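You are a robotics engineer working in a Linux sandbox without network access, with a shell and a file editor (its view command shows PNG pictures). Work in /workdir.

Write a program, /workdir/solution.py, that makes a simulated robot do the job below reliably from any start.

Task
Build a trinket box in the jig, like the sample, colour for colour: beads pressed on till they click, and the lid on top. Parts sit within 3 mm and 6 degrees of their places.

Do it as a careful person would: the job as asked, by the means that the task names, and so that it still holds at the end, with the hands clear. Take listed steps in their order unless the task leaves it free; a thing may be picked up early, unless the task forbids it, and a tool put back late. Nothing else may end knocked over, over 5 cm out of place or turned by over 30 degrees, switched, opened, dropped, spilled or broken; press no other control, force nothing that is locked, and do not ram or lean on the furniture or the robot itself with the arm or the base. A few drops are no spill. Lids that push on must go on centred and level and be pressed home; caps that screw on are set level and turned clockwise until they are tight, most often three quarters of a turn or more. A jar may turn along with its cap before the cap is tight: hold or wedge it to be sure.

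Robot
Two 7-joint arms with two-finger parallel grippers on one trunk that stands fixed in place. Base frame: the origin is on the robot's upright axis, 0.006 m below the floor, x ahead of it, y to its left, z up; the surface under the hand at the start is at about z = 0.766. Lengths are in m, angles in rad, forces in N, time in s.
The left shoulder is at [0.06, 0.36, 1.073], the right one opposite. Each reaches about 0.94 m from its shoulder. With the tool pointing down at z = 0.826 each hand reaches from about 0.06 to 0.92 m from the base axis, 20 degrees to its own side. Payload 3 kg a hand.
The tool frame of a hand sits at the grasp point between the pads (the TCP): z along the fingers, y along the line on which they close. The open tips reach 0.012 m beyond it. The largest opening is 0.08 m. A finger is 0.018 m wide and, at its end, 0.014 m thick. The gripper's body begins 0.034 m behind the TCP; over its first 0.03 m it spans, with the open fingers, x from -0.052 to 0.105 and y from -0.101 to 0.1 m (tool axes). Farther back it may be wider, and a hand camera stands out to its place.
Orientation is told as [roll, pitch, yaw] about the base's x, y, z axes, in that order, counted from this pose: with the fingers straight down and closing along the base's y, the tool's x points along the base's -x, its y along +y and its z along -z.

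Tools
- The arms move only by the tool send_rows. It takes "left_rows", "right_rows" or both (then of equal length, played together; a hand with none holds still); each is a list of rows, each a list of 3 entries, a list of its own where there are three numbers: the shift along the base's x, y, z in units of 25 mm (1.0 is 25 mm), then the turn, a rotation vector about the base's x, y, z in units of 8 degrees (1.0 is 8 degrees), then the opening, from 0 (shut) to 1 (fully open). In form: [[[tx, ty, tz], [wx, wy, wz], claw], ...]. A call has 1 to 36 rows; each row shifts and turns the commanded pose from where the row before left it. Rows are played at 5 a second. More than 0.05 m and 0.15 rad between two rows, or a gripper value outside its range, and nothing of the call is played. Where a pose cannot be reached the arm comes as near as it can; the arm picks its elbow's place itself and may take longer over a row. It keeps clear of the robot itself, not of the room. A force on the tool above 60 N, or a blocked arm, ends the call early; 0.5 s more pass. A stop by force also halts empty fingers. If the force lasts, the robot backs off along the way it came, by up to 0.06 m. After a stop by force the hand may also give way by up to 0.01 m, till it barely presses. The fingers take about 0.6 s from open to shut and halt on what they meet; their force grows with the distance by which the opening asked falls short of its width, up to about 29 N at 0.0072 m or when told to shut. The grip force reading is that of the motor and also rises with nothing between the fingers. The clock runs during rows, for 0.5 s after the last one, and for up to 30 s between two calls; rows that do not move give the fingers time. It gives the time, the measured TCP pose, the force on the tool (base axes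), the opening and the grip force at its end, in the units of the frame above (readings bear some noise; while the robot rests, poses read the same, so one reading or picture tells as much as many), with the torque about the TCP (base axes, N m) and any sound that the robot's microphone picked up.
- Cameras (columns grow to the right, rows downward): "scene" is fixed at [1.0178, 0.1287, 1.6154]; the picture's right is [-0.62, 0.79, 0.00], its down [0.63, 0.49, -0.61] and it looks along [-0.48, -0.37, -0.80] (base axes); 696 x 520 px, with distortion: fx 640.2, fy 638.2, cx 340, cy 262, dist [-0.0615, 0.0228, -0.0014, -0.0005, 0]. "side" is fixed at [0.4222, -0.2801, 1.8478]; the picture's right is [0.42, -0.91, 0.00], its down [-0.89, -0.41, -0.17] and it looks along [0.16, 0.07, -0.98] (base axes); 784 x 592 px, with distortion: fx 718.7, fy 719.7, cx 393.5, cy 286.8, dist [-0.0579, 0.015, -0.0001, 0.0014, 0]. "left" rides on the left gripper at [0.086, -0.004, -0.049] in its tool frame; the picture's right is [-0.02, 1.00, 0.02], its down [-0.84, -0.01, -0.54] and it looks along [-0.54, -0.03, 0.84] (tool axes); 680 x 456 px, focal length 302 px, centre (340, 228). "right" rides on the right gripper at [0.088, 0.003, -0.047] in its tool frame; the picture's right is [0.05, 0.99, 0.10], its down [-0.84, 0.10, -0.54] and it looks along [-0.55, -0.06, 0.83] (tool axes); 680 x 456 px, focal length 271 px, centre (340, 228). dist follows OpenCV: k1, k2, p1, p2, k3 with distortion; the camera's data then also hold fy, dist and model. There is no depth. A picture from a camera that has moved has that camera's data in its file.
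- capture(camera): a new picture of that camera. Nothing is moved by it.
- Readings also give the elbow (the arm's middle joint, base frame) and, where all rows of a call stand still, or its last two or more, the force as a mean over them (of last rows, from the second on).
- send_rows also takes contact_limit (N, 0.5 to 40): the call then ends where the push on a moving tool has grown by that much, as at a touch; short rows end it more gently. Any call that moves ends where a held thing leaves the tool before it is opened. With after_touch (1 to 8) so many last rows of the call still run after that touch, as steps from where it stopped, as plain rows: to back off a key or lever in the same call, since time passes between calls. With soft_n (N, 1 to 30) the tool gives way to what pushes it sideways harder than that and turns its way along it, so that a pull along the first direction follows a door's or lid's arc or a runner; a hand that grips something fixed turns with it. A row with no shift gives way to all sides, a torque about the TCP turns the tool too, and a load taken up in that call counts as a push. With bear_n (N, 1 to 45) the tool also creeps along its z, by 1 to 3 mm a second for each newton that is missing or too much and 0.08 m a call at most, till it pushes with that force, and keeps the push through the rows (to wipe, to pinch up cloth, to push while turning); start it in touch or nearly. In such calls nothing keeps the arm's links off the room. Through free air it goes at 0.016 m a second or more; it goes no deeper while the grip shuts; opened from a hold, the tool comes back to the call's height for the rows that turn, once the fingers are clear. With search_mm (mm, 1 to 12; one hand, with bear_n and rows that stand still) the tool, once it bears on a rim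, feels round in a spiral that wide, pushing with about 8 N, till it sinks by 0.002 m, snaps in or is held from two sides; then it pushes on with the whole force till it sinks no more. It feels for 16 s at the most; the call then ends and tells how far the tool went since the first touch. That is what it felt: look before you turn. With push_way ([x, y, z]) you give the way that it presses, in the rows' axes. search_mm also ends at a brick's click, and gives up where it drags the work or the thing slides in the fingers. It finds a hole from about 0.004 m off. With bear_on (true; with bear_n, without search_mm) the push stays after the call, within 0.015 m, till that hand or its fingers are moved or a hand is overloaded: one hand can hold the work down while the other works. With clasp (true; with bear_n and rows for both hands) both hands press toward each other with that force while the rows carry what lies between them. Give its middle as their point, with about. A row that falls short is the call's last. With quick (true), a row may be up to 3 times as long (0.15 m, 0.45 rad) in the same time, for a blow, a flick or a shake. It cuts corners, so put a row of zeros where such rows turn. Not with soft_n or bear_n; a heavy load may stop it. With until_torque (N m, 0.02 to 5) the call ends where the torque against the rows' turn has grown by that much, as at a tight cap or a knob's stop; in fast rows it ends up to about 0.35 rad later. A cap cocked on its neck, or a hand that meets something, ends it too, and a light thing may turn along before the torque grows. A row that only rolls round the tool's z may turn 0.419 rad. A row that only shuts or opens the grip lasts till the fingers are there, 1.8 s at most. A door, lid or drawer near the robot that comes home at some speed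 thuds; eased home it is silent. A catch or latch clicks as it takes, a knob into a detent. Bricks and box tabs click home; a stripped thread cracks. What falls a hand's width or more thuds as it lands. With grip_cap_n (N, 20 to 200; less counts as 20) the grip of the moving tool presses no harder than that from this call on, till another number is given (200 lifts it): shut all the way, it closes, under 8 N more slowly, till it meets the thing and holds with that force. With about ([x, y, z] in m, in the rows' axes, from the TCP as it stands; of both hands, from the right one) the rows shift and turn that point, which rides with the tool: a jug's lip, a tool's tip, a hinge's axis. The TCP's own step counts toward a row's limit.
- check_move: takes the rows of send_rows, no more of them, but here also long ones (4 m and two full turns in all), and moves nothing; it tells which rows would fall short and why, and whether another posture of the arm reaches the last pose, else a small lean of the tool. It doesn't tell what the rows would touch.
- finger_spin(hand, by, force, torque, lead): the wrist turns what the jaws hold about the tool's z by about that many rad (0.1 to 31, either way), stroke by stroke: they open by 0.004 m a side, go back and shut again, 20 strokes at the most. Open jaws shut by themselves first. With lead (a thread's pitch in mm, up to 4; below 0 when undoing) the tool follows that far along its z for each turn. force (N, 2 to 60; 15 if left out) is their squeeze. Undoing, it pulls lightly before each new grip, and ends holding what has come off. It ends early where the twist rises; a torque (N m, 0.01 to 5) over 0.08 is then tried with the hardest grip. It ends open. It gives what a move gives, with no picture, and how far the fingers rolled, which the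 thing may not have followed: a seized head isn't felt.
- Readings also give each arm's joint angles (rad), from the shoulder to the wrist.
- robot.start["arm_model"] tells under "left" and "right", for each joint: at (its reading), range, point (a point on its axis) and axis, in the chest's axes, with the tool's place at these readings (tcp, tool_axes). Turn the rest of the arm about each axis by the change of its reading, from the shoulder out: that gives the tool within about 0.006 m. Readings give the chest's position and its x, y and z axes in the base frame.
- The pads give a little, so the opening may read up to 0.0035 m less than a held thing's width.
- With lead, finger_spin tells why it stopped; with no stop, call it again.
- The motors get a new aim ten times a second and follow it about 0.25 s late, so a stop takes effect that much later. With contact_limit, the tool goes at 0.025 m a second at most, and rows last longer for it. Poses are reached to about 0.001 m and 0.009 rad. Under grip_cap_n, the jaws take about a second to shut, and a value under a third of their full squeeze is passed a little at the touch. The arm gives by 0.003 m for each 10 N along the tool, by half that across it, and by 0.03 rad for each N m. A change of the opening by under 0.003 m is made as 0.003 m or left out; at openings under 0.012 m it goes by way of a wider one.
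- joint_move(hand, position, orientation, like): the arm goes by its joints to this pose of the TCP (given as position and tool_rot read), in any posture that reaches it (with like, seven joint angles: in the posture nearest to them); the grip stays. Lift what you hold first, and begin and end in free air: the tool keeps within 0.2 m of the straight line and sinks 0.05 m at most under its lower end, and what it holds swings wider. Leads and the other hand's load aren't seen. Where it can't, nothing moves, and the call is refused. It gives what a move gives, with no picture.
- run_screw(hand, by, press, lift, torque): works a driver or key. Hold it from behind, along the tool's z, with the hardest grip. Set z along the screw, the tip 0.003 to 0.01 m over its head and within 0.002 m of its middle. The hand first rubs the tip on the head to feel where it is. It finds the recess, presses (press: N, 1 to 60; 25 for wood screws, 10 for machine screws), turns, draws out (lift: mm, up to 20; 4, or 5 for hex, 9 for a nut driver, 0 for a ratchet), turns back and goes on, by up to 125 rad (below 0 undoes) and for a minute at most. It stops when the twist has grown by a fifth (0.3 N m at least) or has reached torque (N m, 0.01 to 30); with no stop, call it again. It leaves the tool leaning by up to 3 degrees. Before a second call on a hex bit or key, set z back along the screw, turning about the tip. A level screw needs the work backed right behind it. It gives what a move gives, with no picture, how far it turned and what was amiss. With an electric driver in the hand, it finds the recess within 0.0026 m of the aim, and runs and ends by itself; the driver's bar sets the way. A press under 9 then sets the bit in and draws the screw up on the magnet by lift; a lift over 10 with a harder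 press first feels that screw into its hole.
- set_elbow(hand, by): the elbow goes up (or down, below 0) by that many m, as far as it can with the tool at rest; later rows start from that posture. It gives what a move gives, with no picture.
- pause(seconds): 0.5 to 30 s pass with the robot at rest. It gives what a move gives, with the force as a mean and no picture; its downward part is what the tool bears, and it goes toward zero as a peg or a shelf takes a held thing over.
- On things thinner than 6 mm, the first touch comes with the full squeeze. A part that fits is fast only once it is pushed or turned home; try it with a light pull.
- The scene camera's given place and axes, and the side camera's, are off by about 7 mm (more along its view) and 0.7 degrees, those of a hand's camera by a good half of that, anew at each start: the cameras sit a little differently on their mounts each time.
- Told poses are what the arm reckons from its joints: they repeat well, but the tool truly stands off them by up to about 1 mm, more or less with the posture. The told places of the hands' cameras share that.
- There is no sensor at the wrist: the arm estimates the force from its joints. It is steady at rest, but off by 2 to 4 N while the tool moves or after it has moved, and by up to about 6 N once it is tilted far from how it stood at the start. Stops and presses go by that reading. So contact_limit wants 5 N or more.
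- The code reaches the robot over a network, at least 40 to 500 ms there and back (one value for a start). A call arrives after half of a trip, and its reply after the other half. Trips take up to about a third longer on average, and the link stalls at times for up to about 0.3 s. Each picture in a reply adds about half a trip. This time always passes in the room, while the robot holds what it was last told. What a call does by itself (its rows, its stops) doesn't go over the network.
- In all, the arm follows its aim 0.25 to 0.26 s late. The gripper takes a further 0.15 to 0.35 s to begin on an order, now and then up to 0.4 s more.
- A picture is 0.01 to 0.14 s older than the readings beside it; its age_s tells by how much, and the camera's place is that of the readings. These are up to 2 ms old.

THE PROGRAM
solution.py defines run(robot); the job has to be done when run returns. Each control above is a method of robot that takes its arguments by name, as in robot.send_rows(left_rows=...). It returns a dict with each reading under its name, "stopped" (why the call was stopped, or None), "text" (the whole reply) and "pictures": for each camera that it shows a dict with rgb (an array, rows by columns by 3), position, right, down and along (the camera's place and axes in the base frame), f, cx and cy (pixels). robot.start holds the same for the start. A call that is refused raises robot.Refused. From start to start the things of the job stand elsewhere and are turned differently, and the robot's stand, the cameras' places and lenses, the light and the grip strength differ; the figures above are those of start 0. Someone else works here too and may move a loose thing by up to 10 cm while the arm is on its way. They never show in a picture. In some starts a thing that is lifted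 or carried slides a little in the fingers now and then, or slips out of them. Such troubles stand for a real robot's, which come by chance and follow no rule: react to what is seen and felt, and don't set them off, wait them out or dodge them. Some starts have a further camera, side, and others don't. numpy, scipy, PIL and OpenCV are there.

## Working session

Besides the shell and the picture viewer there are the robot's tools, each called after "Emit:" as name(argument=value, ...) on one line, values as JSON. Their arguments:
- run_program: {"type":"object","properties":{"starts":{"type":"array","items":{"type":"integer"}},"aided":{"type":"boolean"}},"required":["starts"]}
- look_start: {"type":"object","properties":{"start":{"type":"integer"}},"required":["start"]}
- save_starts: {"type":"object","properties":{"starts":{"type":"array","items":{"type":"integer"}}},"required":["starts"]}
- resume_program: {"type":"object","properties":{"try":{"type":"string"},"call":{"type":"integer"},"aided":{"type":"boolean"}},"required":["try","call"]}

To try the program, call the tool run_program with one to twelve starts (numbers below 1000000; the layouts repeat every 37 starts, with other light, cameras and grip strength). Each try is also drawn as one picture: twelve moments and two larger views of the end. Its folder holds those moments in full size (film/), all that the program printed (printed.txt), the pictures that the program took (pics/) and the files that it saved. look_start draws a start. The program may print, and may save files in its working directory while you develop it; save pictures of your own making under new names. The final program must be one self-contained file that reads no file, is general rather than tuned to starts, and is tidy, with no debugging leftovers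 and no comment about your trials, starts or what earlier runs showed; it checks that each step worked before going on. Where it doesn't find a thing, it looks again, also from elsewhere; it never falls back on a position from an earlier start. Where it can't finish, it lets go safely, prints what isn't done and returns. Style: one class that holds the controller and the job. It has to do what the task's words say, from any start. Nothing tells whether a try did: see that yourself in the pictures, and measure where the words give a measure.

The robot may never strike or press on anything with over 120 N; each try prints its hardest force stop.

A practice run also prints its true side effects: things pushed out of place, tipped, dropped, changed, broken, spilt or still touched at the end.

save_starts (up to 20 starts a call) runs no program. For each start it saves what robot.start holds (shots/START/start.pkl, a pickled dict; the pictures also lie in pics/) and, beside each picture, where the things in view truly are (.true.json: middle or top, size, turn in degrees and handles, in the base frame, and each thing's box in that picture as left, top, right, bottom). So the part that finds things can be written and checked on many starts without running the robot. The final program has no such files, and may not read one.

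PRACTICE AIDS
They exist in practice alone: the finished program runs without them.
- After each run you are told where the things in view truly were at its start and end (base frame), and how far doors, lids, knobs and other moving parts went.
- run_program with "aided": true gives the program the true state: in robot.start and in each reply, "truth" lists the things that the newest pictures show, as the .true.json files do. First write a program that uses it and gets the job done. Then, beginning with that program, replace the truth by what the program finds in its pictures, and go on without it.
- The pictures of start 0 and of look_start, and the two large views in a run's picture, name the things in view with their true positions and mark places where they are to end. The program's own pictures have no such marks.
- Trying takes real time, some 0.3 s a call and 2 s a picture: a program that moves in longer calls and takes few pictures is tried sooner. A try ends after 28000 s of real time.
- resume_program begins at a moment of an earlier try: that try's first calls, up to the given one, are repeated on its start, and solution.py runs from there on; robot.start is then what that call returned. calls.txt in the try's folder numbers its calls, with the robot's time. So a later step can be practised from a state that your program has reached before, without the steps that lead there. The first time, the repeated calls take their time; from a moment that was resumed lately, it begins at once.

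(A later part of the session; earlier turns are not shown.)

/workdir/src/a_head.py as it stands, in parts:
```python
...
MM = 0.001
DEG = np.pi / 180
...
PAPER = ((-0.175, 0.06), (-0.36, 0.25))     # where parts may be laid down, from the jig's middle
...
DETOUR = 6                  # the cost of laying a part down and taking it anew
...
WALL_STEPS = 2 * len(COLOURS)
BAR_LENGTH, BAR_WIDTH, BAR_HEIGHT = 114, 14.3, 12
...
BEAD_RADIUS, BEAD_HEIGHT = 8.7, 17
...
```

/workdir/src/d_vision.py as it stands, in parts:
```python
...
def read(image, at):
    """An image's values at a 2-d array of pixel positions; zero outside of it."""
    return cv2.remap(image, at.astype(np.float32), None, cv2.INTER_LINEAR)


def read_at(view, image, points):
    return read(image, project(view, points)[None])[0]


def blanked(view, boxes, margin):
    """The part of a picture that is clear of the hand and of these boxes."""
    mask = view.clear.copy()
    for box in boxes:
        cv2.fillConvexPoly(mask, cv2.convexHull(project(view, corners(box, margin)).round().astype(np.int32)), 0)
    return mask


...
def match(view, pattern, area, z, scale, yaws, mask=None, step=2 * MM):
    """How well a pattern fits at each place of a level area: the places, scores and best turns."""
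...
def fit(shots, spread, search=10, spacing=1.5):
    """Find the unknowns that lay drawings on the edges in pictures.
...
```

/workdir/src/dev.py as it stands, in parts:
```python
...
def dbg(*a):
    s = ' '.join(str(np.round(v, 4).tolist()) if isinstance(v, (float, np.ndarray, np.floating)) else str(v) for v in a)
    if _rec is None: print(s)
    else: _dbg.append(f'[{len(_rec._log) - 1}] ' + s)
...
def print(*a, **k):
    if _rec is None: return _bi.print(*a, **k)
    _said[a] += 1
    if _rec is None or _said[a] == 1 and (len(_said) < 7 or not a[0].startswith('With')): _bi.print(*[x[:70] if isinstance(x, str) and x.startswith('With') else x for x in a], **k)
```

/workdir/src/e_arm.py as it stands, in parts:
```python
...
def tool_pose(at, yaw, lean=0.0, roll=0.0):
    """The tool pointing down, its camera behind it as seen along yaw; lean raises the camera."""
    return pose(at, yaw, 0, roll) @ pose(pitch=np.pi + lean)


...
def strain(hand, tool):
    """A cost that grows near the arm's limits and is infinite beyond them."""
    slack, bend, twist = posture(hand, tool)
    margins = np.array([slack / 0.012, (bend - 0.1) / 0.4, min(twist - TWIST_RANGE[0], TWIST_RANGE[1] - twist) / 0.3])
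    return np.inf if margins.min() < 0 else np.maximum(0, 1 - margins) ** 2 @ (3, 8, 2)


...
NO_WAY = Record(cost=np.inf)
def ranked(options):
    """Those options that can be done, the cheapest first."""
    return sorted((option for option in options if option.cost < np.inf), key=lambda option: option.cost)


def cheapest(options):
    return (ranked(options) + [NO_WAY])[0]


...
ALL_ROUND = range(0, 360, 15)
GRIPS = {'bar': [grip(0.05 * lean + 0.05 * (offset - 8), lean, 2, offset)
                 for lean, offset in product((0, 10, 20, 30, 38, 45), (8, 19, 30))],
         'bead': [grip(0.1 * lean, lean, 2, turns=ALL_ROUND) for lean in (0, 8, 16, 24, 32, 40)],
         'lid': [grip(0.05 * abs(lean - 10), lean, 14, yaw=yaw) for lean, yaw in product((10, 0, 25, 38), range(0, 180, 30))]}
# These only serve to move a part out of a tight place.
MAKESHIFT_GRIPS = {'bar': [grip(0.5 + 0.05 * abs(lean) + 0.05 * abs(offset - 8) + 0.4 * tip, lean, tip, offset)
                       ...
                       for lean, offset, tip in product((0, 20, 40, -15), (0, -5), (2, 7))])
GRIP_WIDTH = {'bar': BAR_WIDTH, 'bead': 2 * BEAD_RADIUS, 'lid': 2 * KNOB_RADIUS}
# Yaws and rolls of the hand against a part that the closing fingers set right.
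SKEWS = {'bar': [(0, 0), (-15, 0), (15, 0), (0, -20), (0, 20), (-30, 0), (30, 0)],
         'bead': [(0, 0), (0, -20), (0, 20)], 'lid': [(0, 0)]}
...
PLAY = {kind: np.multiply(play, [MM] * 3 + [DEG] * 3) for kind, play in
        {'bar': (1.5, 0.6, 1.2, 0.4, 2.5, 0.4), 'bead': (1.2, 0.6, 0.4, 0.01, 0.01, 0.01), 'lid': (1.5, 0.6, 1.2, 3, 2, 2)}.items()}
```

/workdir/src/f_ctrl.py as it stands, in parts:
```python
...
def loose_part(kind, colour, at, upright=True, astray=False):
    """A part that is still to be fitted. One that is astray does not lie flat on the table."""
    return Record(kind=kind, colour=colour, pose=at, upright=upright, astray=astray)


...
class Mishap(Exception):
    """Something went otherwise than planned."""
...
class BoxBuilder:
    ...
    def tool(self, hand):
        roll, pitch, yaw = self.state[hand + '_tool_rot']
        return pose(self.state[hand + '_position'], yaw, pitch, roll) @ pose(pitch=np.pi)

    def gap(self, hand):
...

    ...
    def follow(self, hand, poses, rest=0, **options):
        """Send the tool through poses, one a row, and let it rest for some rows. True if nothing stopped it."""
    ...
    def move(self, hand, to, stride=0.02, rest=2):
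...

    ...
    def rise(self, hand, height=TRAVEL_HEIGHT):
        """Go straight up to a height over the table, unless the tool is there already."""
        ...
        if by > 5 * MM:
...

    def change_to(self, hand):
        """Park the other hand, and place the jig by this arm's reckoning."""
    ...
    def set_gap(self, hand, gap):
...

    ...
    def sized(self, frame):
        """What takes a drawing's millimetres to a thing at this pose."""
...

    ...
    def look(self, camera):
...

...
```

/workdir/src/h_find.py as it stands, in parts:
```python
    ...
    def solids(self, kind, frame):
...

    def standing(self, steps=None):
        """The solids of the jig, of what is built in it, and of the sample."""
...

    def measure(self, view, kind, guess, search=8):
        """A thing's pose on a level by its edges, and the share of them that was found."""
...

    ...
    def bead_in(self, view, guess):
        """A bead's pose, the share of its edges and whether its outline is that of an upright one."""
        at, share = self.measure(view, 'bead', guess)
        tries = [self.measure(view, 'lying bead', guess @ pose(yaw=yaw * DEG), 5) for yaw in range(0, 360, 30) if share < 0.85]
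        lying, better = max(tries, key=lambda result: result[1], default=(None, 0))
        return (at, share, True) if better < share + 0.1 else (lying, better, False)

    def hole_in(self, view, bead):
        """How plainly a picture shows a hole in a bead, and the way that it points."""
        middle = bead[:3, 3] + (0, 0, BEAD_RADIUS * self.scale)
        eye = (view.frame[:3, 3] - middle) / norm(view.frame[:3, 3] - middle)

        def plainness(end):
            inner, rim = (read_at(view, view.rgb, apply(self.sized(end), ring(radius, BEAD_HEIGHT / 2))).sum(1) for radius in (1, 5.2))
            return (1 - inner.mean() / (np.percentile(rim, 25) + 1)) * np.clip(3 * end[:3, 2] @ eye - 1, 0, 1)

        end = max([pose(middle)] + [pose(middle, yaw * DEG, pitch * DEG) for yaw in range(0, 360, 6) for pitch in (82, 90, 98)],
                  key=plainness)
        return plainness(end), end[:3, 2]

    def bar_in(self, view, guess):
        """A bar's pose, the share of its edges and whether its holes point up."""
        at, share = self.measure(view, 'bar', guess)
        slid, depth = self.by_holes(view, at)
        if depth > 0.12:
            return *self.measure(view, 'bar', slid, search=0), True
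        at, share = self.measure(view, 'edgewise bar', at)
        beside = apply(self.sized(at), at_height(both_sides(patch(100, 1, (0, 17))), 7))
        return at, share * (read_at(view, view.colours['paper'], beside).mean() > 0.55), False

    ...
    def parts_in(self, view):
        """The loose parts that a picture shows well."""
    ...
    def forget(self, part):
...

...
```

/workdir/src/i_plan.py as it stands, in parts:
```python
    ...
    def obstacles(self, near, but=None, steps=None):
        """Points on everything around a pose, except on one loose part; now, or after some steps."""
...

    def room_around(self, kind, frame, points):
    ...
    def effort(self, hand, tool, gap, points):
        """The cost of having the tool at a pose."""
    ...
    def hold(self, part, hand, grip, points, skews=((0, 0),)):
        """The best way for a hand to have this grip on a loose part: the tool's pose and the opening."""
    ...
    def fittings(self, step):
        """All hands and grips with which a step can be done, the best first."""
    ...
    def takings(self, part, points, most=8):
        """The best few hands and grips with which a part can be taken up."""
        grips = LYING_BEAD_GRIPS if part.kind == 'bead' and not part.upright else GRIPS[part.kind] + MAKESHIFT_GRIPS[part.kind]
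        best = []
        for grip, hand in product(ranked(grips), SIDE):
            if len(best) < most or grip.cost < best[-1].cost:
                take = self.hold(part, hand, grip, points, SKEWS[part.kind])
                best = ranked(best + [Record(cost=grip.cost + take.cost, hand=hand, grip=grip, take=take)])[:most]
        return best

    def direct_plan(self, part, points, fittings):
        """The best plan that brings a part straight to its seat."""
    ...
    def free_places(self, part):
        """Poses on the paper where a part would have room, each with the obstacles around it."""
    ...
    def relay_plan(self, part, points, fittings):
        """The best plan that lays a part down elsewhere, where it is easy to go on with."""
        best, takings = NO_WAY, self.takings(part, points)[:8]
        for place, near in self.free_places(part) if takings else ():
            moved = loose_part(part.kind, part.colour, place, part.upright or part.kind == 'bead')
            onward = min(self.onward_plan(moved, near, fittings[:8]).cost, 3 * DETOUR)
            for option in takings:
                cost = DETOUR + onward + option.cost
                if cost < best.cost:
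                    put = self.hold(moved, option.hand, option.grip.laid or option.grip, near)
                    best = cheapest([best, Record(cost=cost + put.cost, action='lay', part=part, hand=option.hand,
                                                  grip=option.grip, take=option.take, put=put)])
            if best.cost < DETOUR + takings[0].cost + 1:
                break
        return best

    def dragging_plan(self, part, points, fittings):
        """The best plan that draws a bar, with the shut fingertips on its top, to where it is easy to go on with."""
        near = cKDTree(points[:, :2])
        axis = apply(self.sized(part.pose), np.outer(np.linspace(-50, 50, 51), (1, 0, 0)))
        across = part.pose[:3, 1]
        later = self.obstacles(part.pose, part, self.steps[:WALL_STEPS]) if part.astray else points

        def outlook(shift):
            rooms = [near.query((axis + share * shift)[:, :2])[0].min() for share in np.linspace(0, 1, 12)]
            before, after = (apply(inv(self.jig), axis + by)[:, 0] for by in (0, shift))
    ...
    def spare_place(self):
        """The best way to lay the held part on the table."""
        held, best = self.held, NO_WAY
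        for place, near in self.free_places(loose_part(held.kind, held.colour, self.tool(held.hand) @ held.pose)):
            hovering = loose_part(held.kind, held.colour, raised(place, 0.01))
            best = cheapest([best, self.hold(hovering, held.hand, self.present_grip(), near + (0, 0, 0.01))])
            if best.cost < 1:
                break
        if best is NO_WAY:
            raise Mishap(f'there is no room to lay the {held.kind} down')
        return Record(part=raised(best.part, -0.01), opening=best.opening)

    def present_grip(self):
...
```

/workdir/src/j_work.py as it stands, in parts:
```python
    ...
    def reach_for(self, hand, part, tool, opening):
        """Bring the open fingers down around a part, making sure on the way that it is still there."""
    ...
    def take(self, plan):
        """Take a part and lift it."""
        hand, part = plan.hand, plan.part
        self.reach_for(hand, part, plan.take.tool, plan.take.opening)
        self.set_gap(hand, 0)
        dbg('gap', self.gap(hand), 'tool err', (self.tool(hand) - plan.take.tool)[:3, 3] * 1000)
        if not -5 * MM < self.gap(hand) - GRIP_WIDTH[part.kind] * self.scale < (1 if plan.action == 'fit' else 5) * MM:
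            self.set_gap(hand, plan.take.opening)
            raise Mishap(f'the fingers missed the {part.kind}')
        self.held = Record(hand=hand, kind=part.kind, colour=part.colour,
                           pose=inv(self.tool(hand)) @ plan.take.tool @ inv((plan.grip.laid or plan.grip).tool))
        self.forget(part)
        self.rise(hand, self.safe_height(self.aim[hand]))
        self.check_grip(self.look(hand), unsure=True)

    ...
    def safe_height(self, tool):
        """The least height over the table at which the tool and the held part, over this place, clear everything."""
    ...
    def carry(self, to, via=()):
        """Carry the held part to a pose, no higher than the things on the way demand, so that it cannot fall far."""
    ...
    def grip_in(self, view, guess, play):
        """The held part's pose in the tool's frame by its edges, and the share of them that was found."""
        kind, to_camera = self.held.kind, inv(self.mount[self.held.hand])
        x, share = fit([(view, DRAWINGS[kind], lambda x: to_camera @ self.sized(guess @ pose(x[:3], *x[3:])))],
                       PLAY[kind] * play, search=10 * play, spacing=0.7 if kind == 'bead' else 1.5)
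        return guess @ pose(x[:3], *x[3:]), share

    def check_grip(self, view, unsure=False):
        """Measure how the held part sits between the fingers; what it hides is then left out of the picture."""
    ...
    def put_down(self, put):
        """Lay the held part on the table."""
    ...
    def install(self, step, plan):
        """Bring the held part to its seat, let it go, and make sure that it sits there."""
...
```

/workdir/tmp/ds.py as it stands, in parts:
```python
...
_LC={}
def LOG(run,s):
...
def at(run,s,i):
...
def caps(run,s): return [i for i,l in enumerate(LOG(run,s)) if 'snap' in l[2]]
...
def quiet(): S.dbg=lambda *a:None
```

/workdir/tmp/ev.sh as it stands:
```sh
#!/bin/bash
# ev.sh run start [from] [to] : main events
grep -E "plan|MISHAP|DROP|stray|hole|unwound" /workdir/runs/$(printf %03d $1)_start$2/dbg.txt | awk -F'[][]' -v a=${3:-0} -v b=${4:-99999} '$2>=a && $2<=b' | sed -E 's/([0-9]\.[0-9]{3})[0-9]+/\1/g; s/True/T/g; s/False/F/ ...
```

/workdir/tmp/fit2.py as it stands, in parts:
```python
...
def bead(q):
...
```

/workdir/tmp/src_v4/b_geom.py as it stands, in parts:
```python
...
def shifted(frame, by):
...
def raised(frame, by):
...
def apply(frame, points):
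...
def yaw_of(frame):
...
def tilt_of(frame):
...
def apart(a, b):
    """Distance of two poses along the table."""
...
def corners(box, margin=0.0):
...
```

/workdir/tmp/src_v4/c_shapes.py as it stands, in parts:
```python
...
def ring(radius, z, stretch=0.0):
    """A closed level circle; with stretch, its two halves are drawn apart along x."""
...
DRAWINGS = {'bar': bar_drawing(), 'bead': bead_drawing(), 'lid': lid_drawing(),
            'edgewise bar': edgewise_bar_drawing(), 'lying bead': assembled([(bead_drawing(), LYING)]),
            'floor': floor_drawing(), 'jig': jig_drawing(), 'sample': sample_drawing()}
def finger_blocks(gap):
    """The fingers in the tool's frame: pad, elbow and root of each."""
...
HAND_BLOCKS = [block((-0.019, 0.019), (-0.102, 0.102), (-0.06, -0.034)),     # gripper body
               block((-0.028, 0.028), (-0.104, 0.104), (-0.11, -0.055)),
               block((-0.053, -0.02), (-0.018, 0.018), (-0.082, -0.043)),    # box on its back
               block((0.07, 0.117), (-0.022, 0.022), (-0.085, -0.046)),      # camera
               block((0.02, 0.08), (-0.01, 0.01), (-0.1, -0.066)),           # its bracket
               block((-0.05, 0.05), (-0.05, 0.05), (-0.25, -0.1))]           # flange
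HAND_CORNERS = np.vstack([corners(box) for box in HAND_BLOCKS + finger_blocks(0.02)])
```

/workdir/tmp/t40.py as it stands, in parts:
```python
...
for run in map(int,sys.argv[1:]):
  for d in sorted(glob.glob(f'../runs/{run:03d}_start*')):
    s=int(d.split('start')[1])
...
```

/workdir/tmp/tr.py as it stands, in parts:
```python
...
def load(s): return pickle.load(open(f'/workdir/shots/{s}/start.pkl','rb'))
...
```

View /workdir/tmp/m.png

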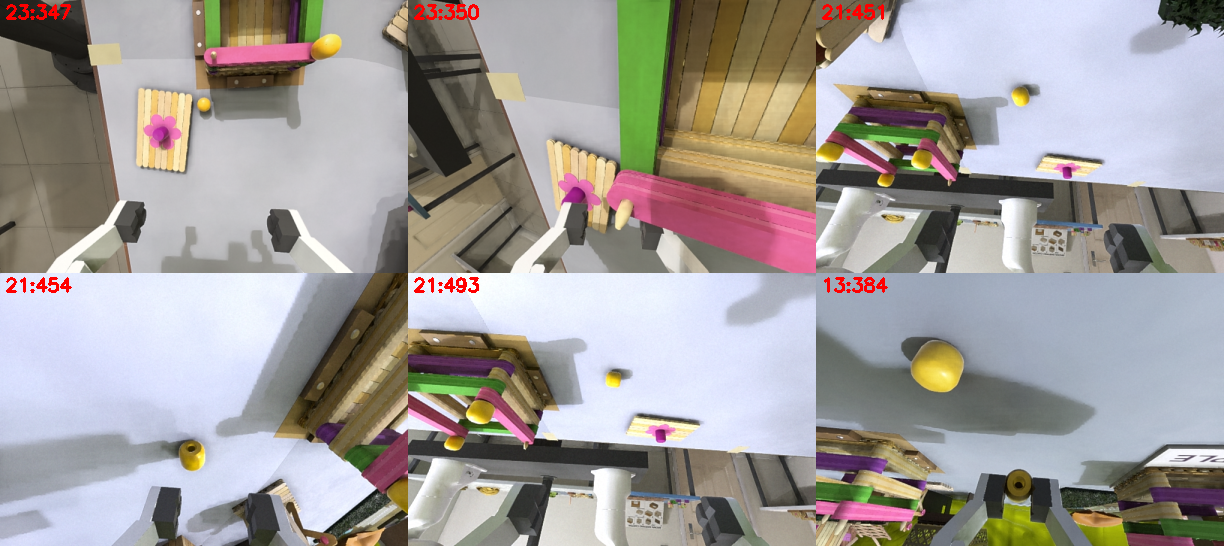

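```bash
cd /workdir/tmp && cat > near.py <<'E'
# near.py run start snap call : clearance of each hand block at that call
from ds import *
quiet()
for a in sys.argv[1:]:
    run,s,i,j=map(int,a.split(':')); b,v=at(run,s,i); n,k,o=LOG(run,s)[j]; h='right' if 'right_rows' in k else 'left'; b.state=o; T=b.tool(h)
    part=min(b.loose,key=lambda p:apart(p.pose,T)); P=b.obstacles(T,part); loc=apply(inv(T),P); print(a,'F',o[h+'_ft_force'],'Tq',o[h+'_torque'],'tcp h',round((T[2,3]-b.table)*1000,1),'yaw',round(yaw_of(T)/DEG),'q',o[h+'_joint angles'])
    for nm,bl in zip('pad elb root pad elb root body1 body2 box cam brk flange'.split(),finger_blocks(o[h+'_finger_gap'])+HAND_BLOCKS):
        d=np.sqrt((np.maximum(abs(loc-bl[0][:3,3])-bl[1],0)**2).sum(1))
        if d.min()<0.008: print('  ',nm,round(d.min()*1000,1),'tool',(loc[d.argmin()]*1000).round(),'jig',(apply(inv(b.jig),P[d.argmin()])*1000).round())
    print('  ',o['stopped'][:250])
E
python3 near.py 17:23:350:351 17:23:398:399 17:21:454:455; grep -h "stray lid" ../runs/01[47]_*/dbg.txt | awk '{print $5,$NF}' | cut -c1-5,15-30 | tr '\n' ';'
```

```text
17:23:350:351 F [0.0, -0.4, 1.1] Tq [-0.13, 0.19, 0.03] tcp h 22.5 yaw -90 q [0.199, 0.778, -0.082, 1.644, 0.119, 1.066, 1.63]
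   pad 7.7 tool [  3. -14.  19.] jig [-77. -82.   9.]
   cam 5.6 tool [123. -22. -49.] jig [-53.  37.  76.]
   stopped in row 9 (right hand): the force on the tool changed by as much as was asked; the commanded pose now lies on the row's line, as far along as the tool got
17:23:398:399 F [1.7, 0.3, -0.1] Tq [-0.17, 0.32, 0.08] tcp h 24.4 yaw 75 q [-0.258, 0.768, 0.349, 1.763, 0.14, 0.902, -1.332]
   stopped in row 9 (right hand): the force on the tool changed by as much as was asked; the commanded pose now lies on the row's line, as far along as the tool got
17:21:454:455 F [-0.9, -1.8, 0.1] Tq [0.15, -0.15, -0.1] tcp h 22.5 yaw 12 q [-0.407, 0.888, 0.393, 1.578, 0.028, 0.838, -0.36]
   stopped in row 8 (right hand): the force on the tool changed by as much as was asked; the commanded pose now lies on the row's line, as far along as the tool got
0.616073 62.7652;0.6836807 67.7311;0.6866033 60.3836;0.6482817 64.6434;0.8250042 17.876;
```

```bash
cd /workdir && python3 - <<'E'
s=open('/workdir/src/e_arm.py').read()
a=s.index('# These only serve'); b=s.index('GRIP_WIDTH =')
s=s[:a]+'''

def makeshift_grips(leans, offsets, cost=0.5, **options):
    """Grips that only serve to get a part out of a tight place."""
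    return [grip(cost + 0.05 * abs(lean) + 2 * offset / max(offsets, key=abs) * np.sign(offset) + 0.4 * tip, lean, tip, offset, **options)
            for lean, offset, tip in product(leans, offsets, (2, 7.5))]


MOVING_GRIPS = {'bar': GRIPS['bar'] + makeshift_grips((0, 20, 40, -15, -30), (8, 30, 45, -10, -30, -45)),
                'bead': GRIPS['bead'] + makeshift_grips((0, 20, 40, -15), (0, -5), turns=ALL_ROUND),
                'lying bead': [option for yaw in ALL_ROUND for option in
                               makeshift_grips((0, 20, 40, -15), (0, -5), DETOUR if yaw % 90 else 0, yaw=yaw, turns=(0,))],
                'lid': GRIPS['lid'] + [grip(3, -15, 16, yaw=yaw) for yaw in range(0, 180, 30)]}
MOVING_GRIPS['edgewise bar'] = MOVING_GRIPS['bar']
# A bar on its edge is taken so that the other hand can take it over; a bead is stood up by tilting the hand.
TURNING_GRIPS = {'bar': [grip(0, 0, 2, -36), grip(1, -15, 2, -36)],
                 'bead': [grip(0, 45, 2, 2, turns=(0,), laid=grip(0, -22, 1.5)),
                          grip(0, -22, 2, -3, turns=(180,), laid=grip(0, 45, 1.5))]}
'''+s[b:]
s=s.replace("2 * offset / max(offsets, key=abs) * np.sign(offset)","2 * abs(offset / offsets[-1])")
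open('/workdir/src/e_arm.py','w').write(s)
E
python3 tmp/ed.py <<'E'
@@ e_
    tool = tool_pose((offset * MM, 0, height * MM), yaw * DEG, lean * DEG)
==>
    tool = pose(yaw=yaw * DEG) @ tool_pose((offset * MM, 0, height * MM), 0, lean * DEG)
@@ e_
def alike(a, b):
==>
def shape_of(part):
    return part.kind if part.upright else {'bar': 'edgewise bar', 'bead': 'lying bead'}[part.kind]


def alike(a, b):
@@ a_
TIPPING_SPOTS = (1.5, 0.3, 2.7)     # millimetres past its middle line at which a bar is drawn over, tried in turn
==>

@@ a_
SIDE = {'right': -1, 'left': 1}
==>
SIDE = {'right': -1, 'left': 1}
OTHER = {'right': 'left', 'left': 'right'}
@@ f_
        self.strokes_made = 0
==>

@@ j_
        self.strokes_made += 1
==>

@@ c_
finger_blocks(0.02)])
==>
finger_blocks(0)])
@@ i_
apply(tool, HAND_CORNERS)[:, 2].min() < self.table - MM:
==>
apply(tool, HAND_CORNERS)[:, 2].min() - abs(tool[2, 1]) * gap / 2 < self.table:
@@ i_ def takings
    def takings(self, part, points, grips, most):
        """The best few hands and grips with which a part can be taken up."""
        best = []
        for grip, hand in product(ranked(grips), SIDE):
            if len(best) < most or grip.cost < best[-1].cost:
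                take = self.hold(part, hand, grip, points, SKEWS[part.kind])
                best = ranked(best + [Record(cost=grip.cost + take.cost, part=part, hand=hand, grip=grip, take=take)])[:most]
        return best
@@ i_ def fingertips_on
@@ i_ def stroke_plan
@@ i_ def tipping_plan
@@ i_ def onward_plan
    def onward_plan(self, part, points, fittings):
        """The best plan for a part without moving it elsewhere first: to fit it, or to turn it the right way up."""
        if part.astray:
            return NO_WAY
        if part.upright:
            return self.direct_plan(part, points, fittings)
        return Record(**vars(cheapest(self.takings(part, points, TURNING_GRIPS[part.kind], 1))), action='turn')
@@ i_
range(0, 1 if part.kind == 'bead' else 180, 15):
==>
{'bead': [0], 'lying bead': range(0, 360, 45)}.get(shape_of(part), range(0, 180, 15)):
@@ i_ def relay_plan
    def relay_plan(self, part, points, fittings):
        """The best plan that lays a part down elsewhere, where it is easy to go on with."""
        best, takings = NO_WAY, self.takings(part, points, MOVING_GRIPS[shape_of(part)], 8)
        for place, near in self.free_places(part) if takings else ():
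            moved = loose_part(part.kind, part.colour, place, part.upright)
            onward = min(self.onward_plan(moved, near, fittings[:8]).cost, 3 * DETOUR)
            for option in takings:
                cost = DETOUR + onward + option.cost
                if cost < best.cost:
                    put = self.hold(moved, option.hand, option.grip, near)
                    best = cheapest([best, Record(**dict(vars(option), cost=cost + put.cost), action='lay', put=put)])
            if best.cost < DETOUR + takings[0].cost + 1:
                break
        return best
@@ i_ def dragging_plan
    def dragging_plan(self, part, points, fittings):
        """The best plan that draws a bar, with the shut fingertips on its top, to where it is easy to go on with."""
        near = cKDTree(points[:, :2])
        axis = apply(self.sized(part.pose), np.outer(np.linspace(-50, 50, 51), (1, 0, 0)))
        later = self.obstacles(part.pose, part, self.steps[:WALL_STEPS]) if part.astray else points

        def outlook(shift):
            rooms = [near.query((axis + share * shift)[:, :2])[0].min() for share in np.linspace(0, 1, 12)]
            before, after = (apply(inv(self.jig), axis + by)[:, 0] for by in (0, shift))
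            if min(rooms) < min(rooms[0] - MM, 0.011) or after.min() < PAPER[0][0] or after.max() > max(before.max(), 0.085):
                return NO_WAY
            moved = loose_part(part.kind, part.colour, shifted(part.pose, shift), part.upright)
            onward = min(self.onward_plan(moved, later, fittings[:8]).cost,
                         3 * DETOUR - 100 * self.room_around(part.kind, raised(moved.pose, 0.05), later))
            return Record(cost=1.5 * DETOUR + onward + 10 * (norm(shift) + abs(shift @ part.pose[:3, 1])), shift=shift)

        best = NO_WAY
        for option in ranked(outlook(length * pose(yaw=yaw_of(part.pose) + way * DEG)[:3, 0])
                             for way, length in product(range(0, 360, 20), (0.025, 0.05, 0.08, 0.115)))[:8]:
            if option.cost + 2 < best.cost:
                best = cheapest([best, self.stroke(part, points[points[:, 2] > self.table + 8 * MM], option.shift, option.cost)])
        return best

    def stroke(self, part, points, shift, least_cost):
        """The best hand and path that draw a bar by a shift. They touch it on its trailing half, lest it tip over."""
        best, trailing = NO_WAY, -3 * shift @ part.pose[:3, 1] / norm(shift)
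        for lean, offset, yaw, hand in product((12, 28, 50), (0, -25, 25, -45, 45), range(0, 360, 18), SIDE):
            spot = np.multiply((offset, trailing, BAR_HEIGHT if part.upright else BAR_WIDTH), self.scale)
            start = part.pose @ tool_pose(spot, yaw * DEG, lean * DEG) @ pose((0.009, 0, -0.012))
            path = [shifted(raised(start, -4 * MM), share * shift) for share in (0, 0.5, 1)]
            cost = least_cost + 0.03 * lean + 0.1 * abs(offset)
            for tool in [start] + path:
                cost += self.effort(hand, tool, 0, points) if cost < best.cost else 0
            best = cheapest([best, Record(cost=cost, action='drag', part=part, hand=hand, start=start, path=path, shift=shift)])
        return best
@@ i_
self.takings(part, points, 1)
==>
self.takings(part, points, MOVING_GRIPS[part.kind], 1)
@@ i_ def spare_place
    def spare_place(self):
        """The best way to lay the held part on the table; the last centimetre is left to the touch."""
        held, best = self.held, NO_WAY
        for place, near in self.free_places(loose_part(held.kind, held.colour, self.tool(held.hand) @ held.pose)):
            hovering = loose_part(held.kind, held.colour, raised(place, 0.01))
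            best = cheapest([best, self.hold(hovering, held.hand, self.present_grip(), near + (0, 0, 0.01))])
            if best.cost < 1:
                break
        if best is NO_WAY:
            raise Mishap(f'there is no room to lay the {held.kind} down')
        return Record(part=raised(best.part, -0.01), opening=best.opening)
@@ h_ def hole_in
    def hole_in(self, view, bead):
        """How plainly a picture shows a hole in a bead, and the way that it points."""
        middle = bead[:3, 3] + (0, 0, BEAD_RADIUS * self.scale)
        eye = (view.frame[:3, 3] - middle) / norm(view.frame[:3, 3] - middle)

        def plainness(end):
            inner, rim = (apply(self.sized(end), ring(radius, BEAD_HEIGHT / 2)) for radius in (1, 5.2))
            darkness = 1 - read_at(view, view.rgb, inner).sum(1).mean() / (np.percentile(read_at(view, view.rgb, rim).sum(1), 25) + 1)
            on_bead = read_at(view, view.colours['plain'], rim).mean() > 0.7
            return darkness * on_bead * np.clip(3 * end[:3, 2] @ eye - 1, 0, 1)

        end = max([pose(middle)] + [pose(middle, yaw * DEG, pitch * DEG) for yaw in range(0, 360, 6) for pitch in (82, 90, 98)],
                  key=plainness)
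        in_view = read_at(view, blanked(view, self.standing(), MM), corners(self.solids('bead', bead)[0])).min() > 0.5
        return plainness(end) * in_view, end[:3, 2]
@@ h_
(0.55 if kind == 'lid' else 0.33)
==>
(0.7 if kind == 'lid' else 0.33)
@@ j_ def take
    def take(self, plan):
        """Take a part and lift it."""
        hand, part = plan.hand, plan.part
        self.reach_for(hand, part, plan.take.tool, plan.take.opening)
        self.set_gap(hand, 0)
        dbg('gap', self.gap(hand), 'tool err', (self.tool(hand) - plan.take.tool)[:3, 3] * 1000)
        if not -5 * MM < self.gap(hand) - GRIP_WIDTH[part.kind] * self.scale < (1 if plan.action == 'fit' else 5) * MM:
            self.set_gap(hand, plan.take.opening)
            raise Mishap(f'the fingers missed the {part.kind}')
        self.held = Record(hand=hand, kind=part.kind, colour=part.colour, upright=part.upright or bool(plan.grip.laid),
                           pose=inv(self.tool(hand)) @ plan.take.tool @ inv((plan.grip.laid or plan.grip).tool))
        self.forget(part)
        self.rise(hand, self.safe_height(self.aim[hand]))
        self.check_grip(self.look(hand), unsure=True)
@@ j_ def stroke
    def drag(self, plan):
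        self.reach_for(plan.hand, plan.part, plan.start, 0)
        for tool in plan.path:
            self.move(plan.hand, tool, 5 * MM, rest=1)
            dbg('stroke', ((self.tool(plan.hand) - tool)[:3, 3] * 1000).round(1), self.state[plan.hand + '_ft_force'])
        plan.part.pose, plan.part.astray = shifted(plan.part.pose, plan.shift), False
        self.rise(plan.hand)

    def hand_over(self):
        """Pass an edgewise bar to the other hand, which takes it a quarter turn further round, and so with its holes up."""
        held, grip = self.held, TURNING_GRIPS['bar'][0]
        giver, taker = held.hand, OTHER[held.hand]

        def tools(yaw):
            axis = pose((self.jig[0, 3] - 0.11, 0, self.table + 0.17), yaw)
            roll = SIDE[taker] * np.cos(yaw) * 45 * DEG
            return (axis @ pose(roll=roll) @ pose((0, 0, -BAR_WIDTH / 2 * self.scale)) @ inv(held.pose),
                    axis @ pose(roll=-roll) @ pose((0, 0, -BAR_HEIGHT / 2 * self.scale), np.pi) @ grip.tool)

        giving, taking = min(tools(0), tools(np.pi), key=lambda pair: strain(giver, pair[0]) + strain(taker, pair[1]))
        self.carry(giving)
        try:
            self.claw[taker] = 0.4
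            self.move(taker, taking @ pose((0, 0, -0.1)), 0.036)
            self.move(taker, taking, 0.012)
            self.set_gap(taker, 0)
            dbg('handover', self.gap(taker), self.state[taker + '_ft_force'], (self.tool(taker) - taking)[:3, 3] * 1000)
            if -3 * MM < self.gap(taker) - BAR_WIDTH * self.scale < MM:
                held.hand, held.pose, held.upright = taker, inv(grip.tool), True
        finally:
            empty = self.working = OTHER[held.hand]
            self.set_gap(empty, 0.032)
            self.move(empty, self.aim[empty] @ pose((0, 0, -0.08)))
            self.change_to(held.hand)
@@ j_ def grip_in
    def grip_in(self, view, guess, play):
        """The held part's pose in the tool's frame by its edges, and the share of them that was found."""
        held, to_camera = self.held, inv(self.mount[self.held.hand])
        x, share = fit([(view, DRAWINGS[shape_of(held)], lambda x: to_camera @ self.sized(guess @ pose(x[:3], *x[3:])))],
                       PLAY[held.kind] * play, search=10 * play, spacing=0.7 if held.kind == 'bead' else 1.5)
        return guess @ pose(x[:3], *x[3:]), share
@@ j_
            if held.kind == 'bar':
==>
            if shape_of(held) == 'bar':
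@@ j_
loose_part(held.kind, held.colour, put.part))
==>
loose_part(held.kind, held.colour, put.part, held.upright))
@@ m_
        if plan.action == 'stroke':
            self.stroke(plan)
        elif plan.action == 'lay':
            self.take(plan)
            self.put_down(plan.put)
        else:
            self.take(plan)
            self.install(step, plan)
        return plan.action == 'fit'
==>
        if plan.action == 'drag':
            self.drag(plan)
            return False
        self.take(plan)
        if plan.action == 'fit':
            self.install(step, plan)
            return True
        if plan.action == 'turn' and not self.held.upright:
            self.hand_over()
        self.put_down(plan.put if plan.action == 'lay' else self.spare_place())
        return False
@@ m_
plan.action != 'stroke' and
==>
plan.action != 'drag' and
@@ m_ def free_hand
    def free_hand(self):
        """Lay down what a hand still holds, and raise it."""
        hand = self.held.hand if self.held else self.working
        self.change_to(hand)
        self.follow(hand, [], 2)
        if self.held and self.gap(hand) > 5 * MM:
            self.rise(hand, self.safe_height(self.aim[hand]))
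            self.put_down(self.spare_place())
        self.held = None
        self.rise(hand)
E
./build.sh src/dev.py; cat tmp/resume.py; tmp/ev.sh 17 9 | grep -vE "unwound| bar |lid|hole -0" | awk '/DROP/{f=1} f' | cut -c1-90 | head -30
```

```text
FAILED e_ 0 def alike(a, b):
# resume.py body.py run:start:snapcall ... : dev solution that takes the builder's state from a snapshot and runs body(b)
from ds import *
import base64,zlib,subprocess
D=[]
for a in sys.argv[2:]:
    run,s,i=map(int,a.split(':')); L=LOG(run,s); d=dict(L[i][2]['snap']); d.pop('state')
    d['told_mount']=BoxBuilder(Record(start=rp.full(L[0][2]))).told_mount; d['tag']=a; d['clutter']=d['clutter'].astype(np.float32); D.append(d)
open('/workdir/tmp/_res.py','w').write(f'''
import base64,zlib
def _plain_run(robot):
    st=robot.pause(seconds=0.5)
    b=BoxBuilder(Record(start=dict(st,pictures={{h:robot.capture(camera=h)['pictures'][h] for h in SIDE}}))); b.robot=robot
    D=_pickle.loads(zlib.decompress(base64.b64decode({base64.b64encode(zlib.compress(pickle.dumps(D)))!r})))
    d=min(D,key=lambda d:sum(norm(d['aim'][h]-b.tool(h)) for h in SIDE)); d['loose']=[loose_part(p['kind'],p['colour'],p['pose'],p['upright'],p.get('astray',False)) for p in d['loose']]
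    vars(b).update(d); body(b)
'''+open(sys.argv[1]).read())
subprocess.run(['/workdir/build.sh','src/dev.py','tmp/_res.py'])
[301] DROP 9 bead [-25.0,-104.0,47.0]
[315] hole 0.160 [0.205,-0.968,-0.139]
[315] plan 9 bead fit right (0,2,0,0) 0.1 [0.775,-0.280] T F F
[367] MISHAP the bead would not go on
[384] plan 9 bead fit right (0,2,0,0) 0.0 [0.635,-0.229] T F F
[417] plan 10 bead fit right (0,2,0,0) 0.0 [0.667,-0.014] T F F
[457] hole 0.767 [-0.990,0.0,0.139]
[457] plan 11 bead lay right (0,2,0,0) 18.8 [0.786,-0.345] F F F
[479] hole 0.753 [-0.990,0.0,0.139]
[479] plan 11 bead lay right (0,2,0,0) 18.8 [0.791,-0.350] F F F
[501] hole 0.732 [-0.990,0.0,0.139]
[501] plan 11 bead lay right (0,2,0,0) 18.8 [0.791,-0.350] F F F
[525] hole 0.742 [-0.990,0.0,0.139]
[525] plan 11 bead lay right (0,2,0,0) 18.8 [0.791,-0.350] F F F
[547] hole 0.760 [-0.984,-0.103,0.139]
[547] plan 11 bead lay right (0,2,0,0) 18.8 [0.791,-0.349] F F F
[569] hole 0.779 [-0.990,0.0,0.139]
[569] plan 11 bead lay right (0,2,0,0) 18.8 [0.786,-0.349] F F F
[583] hole 0.126 [-0.968,0.205,0.139]
[583] plan 11 bead fit right (0,2,0,0) 0.0 [0.791,-0.350] T F F
[634] MISHAP the bead would not go on
[659] hole 0.683 [-1.0,0.0,0.0]
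[659] plan 11 bead lay right (0,2,0,0) 18.8 [0.692,-0.056] F F F
[674] plan 11 bead fit right (0,2,0,0) 0.0 [0.695,-0.048] T F F
[680] MISHAP the fingers missed the bead
[686] plan 11 bead fit right (0,2,0,0) 0.0 [0.695,-0.048] T F F
[692] MISHAP the fingers missed the bead
[706] hole 0.196 [-0.104,-0.994,0.0]
[706] plan 11 bead fit right (0,2,0,0) 0.0 [0.696,-0.048] T F F
[759] MISHAP the bead would not go on
```

```bash
cd /workdir && python3 tmp/ed.py <<'E'
@@ f_
def alike(a, b):
==>
def shape_of(part):
    return part.kind if part.upright else {'bar': 'edgewise bar', 'bead': 'lying bead'}[part.kind]


def alike(a, b):
E
./build.sh src/dev.py; cd tmp; cat > t41.py <<'E'
from ds import *
from ds import _LC
import re,glob
quiet(); D=[]
for run in map(int,sys.argv[1:]):
  for d in sorted(glob.glob(f'../runs/{run:03d}_start*')):
    s=int(d.split('start')[1]); L=LOG(run,s); C=caps(run,s)
    for line in open(d+'/dbg.txt'):
        m=re.match(r'\[(\d+)\] hole',line)
        if not m: continue
        i=int(m[1]); k=C.index(i); h=L[i][1]['camera']; A=L[i][2]['snap']['aim'][h]
        I=[i] if abs(180-tilt_of(A)/DEG-18)<2 else C[k-4:k+1]
        b,v=at(run,s,I[0]); ray=v.frame[:3,:3]@(0,-0.2,1); hit=v.frame[:3,3]+ray*(b.table-v.frame[2,3])/ray[2]
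        F=[p for p in b.parts_in(v) if p.kind=='bead']
        T=[t for t in L[I[0]][2]['truth'] if 'bead' in t['name']]
        nxt=L[C[min(k+1,len(C)-1)]][2]['snap']['loose']
        if not F or not T: continue
        p=min(F,key=lambda p:norm(p.pose[:3,3]-hit)); t=min(T,key=lambda t:norm(t['centre'][:2]-p.pose[:2,3]))
        if norm(t['centre'][:2]-p.pose[:2,3])<0.006: D.append((run,s,I,p.pose,t['tilt'],t['yaw'],t['centre']))
    _LC.clear()
pickle.dump(D,open('holes.pkl','wb')); print(Counter((d[4],len(d[2])) for d in D))
E
time python3 t41.py 14 17; cat > t42.py <<'E'
from ds import *
from ds import _LC
quiet(); up=[]
for run,s,I,P,tilt,yaw,c in pickle.load(open('holes.pkl','rb')):
    if (run,s) not in _LC: _LC.clear()
    out=[]
    for i in I:
        b,v=at(run,s,i); a,sh=b.measure(v,'bead',P); out.append((sh,*b.hole_in(v,P),b.hole_in(v,a)[0]))
    if tilt==0 and len(I)==1: up.append(out[0][0]); continue
    print(run,s,I[0],tilt,int(yaw),'|',' '.join(f'{o[0]:.2f}' for o in out),'|',' '.join(f'{max(o[1],0):.2f}' for o in out),'|',' '.join(f'{max(o[3],0):.2f}' for o in out))
print(np.percentile(up,[0,10,50]))
E
python3 t42.py | sed 's/0\.00/-/g; s/0\././g'
```

```text
Counter({(0, 1): 136, (90, 5): 96, (90, 1): 4, (180, 5): 3, (180, 1): 3, (0, 5): 2})
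Still running in the background as job /tmp/bash_jobs.1000/1ca242b2948e (pid 6259).
real	8m20.793s
user	8m31.450s
sys	0m2.271s
```

```bash
cd /workdir && wc -l src/*.py && cat build.sh
```

```text
   63 src/a_head.py
   61 src/b_geom.py
  109 src/c_shapes.py
  288 src/d_vision.py
   43 src/dev.py
  151 src/e_arm.py
  226 src/f_ctrl.py
   47 src/g_calib.py
  210 src/h_find.py
  200 src/i_plan.py
  268 src/j_work.py
  175 src/m_job.py
 1841 total
#!/bin/bash
cd /workdir; cat src/[a-z]_*.py > solution.py; for f in "$@"; do cat $f >> solution.py; done; python3 -c "import solution"
```

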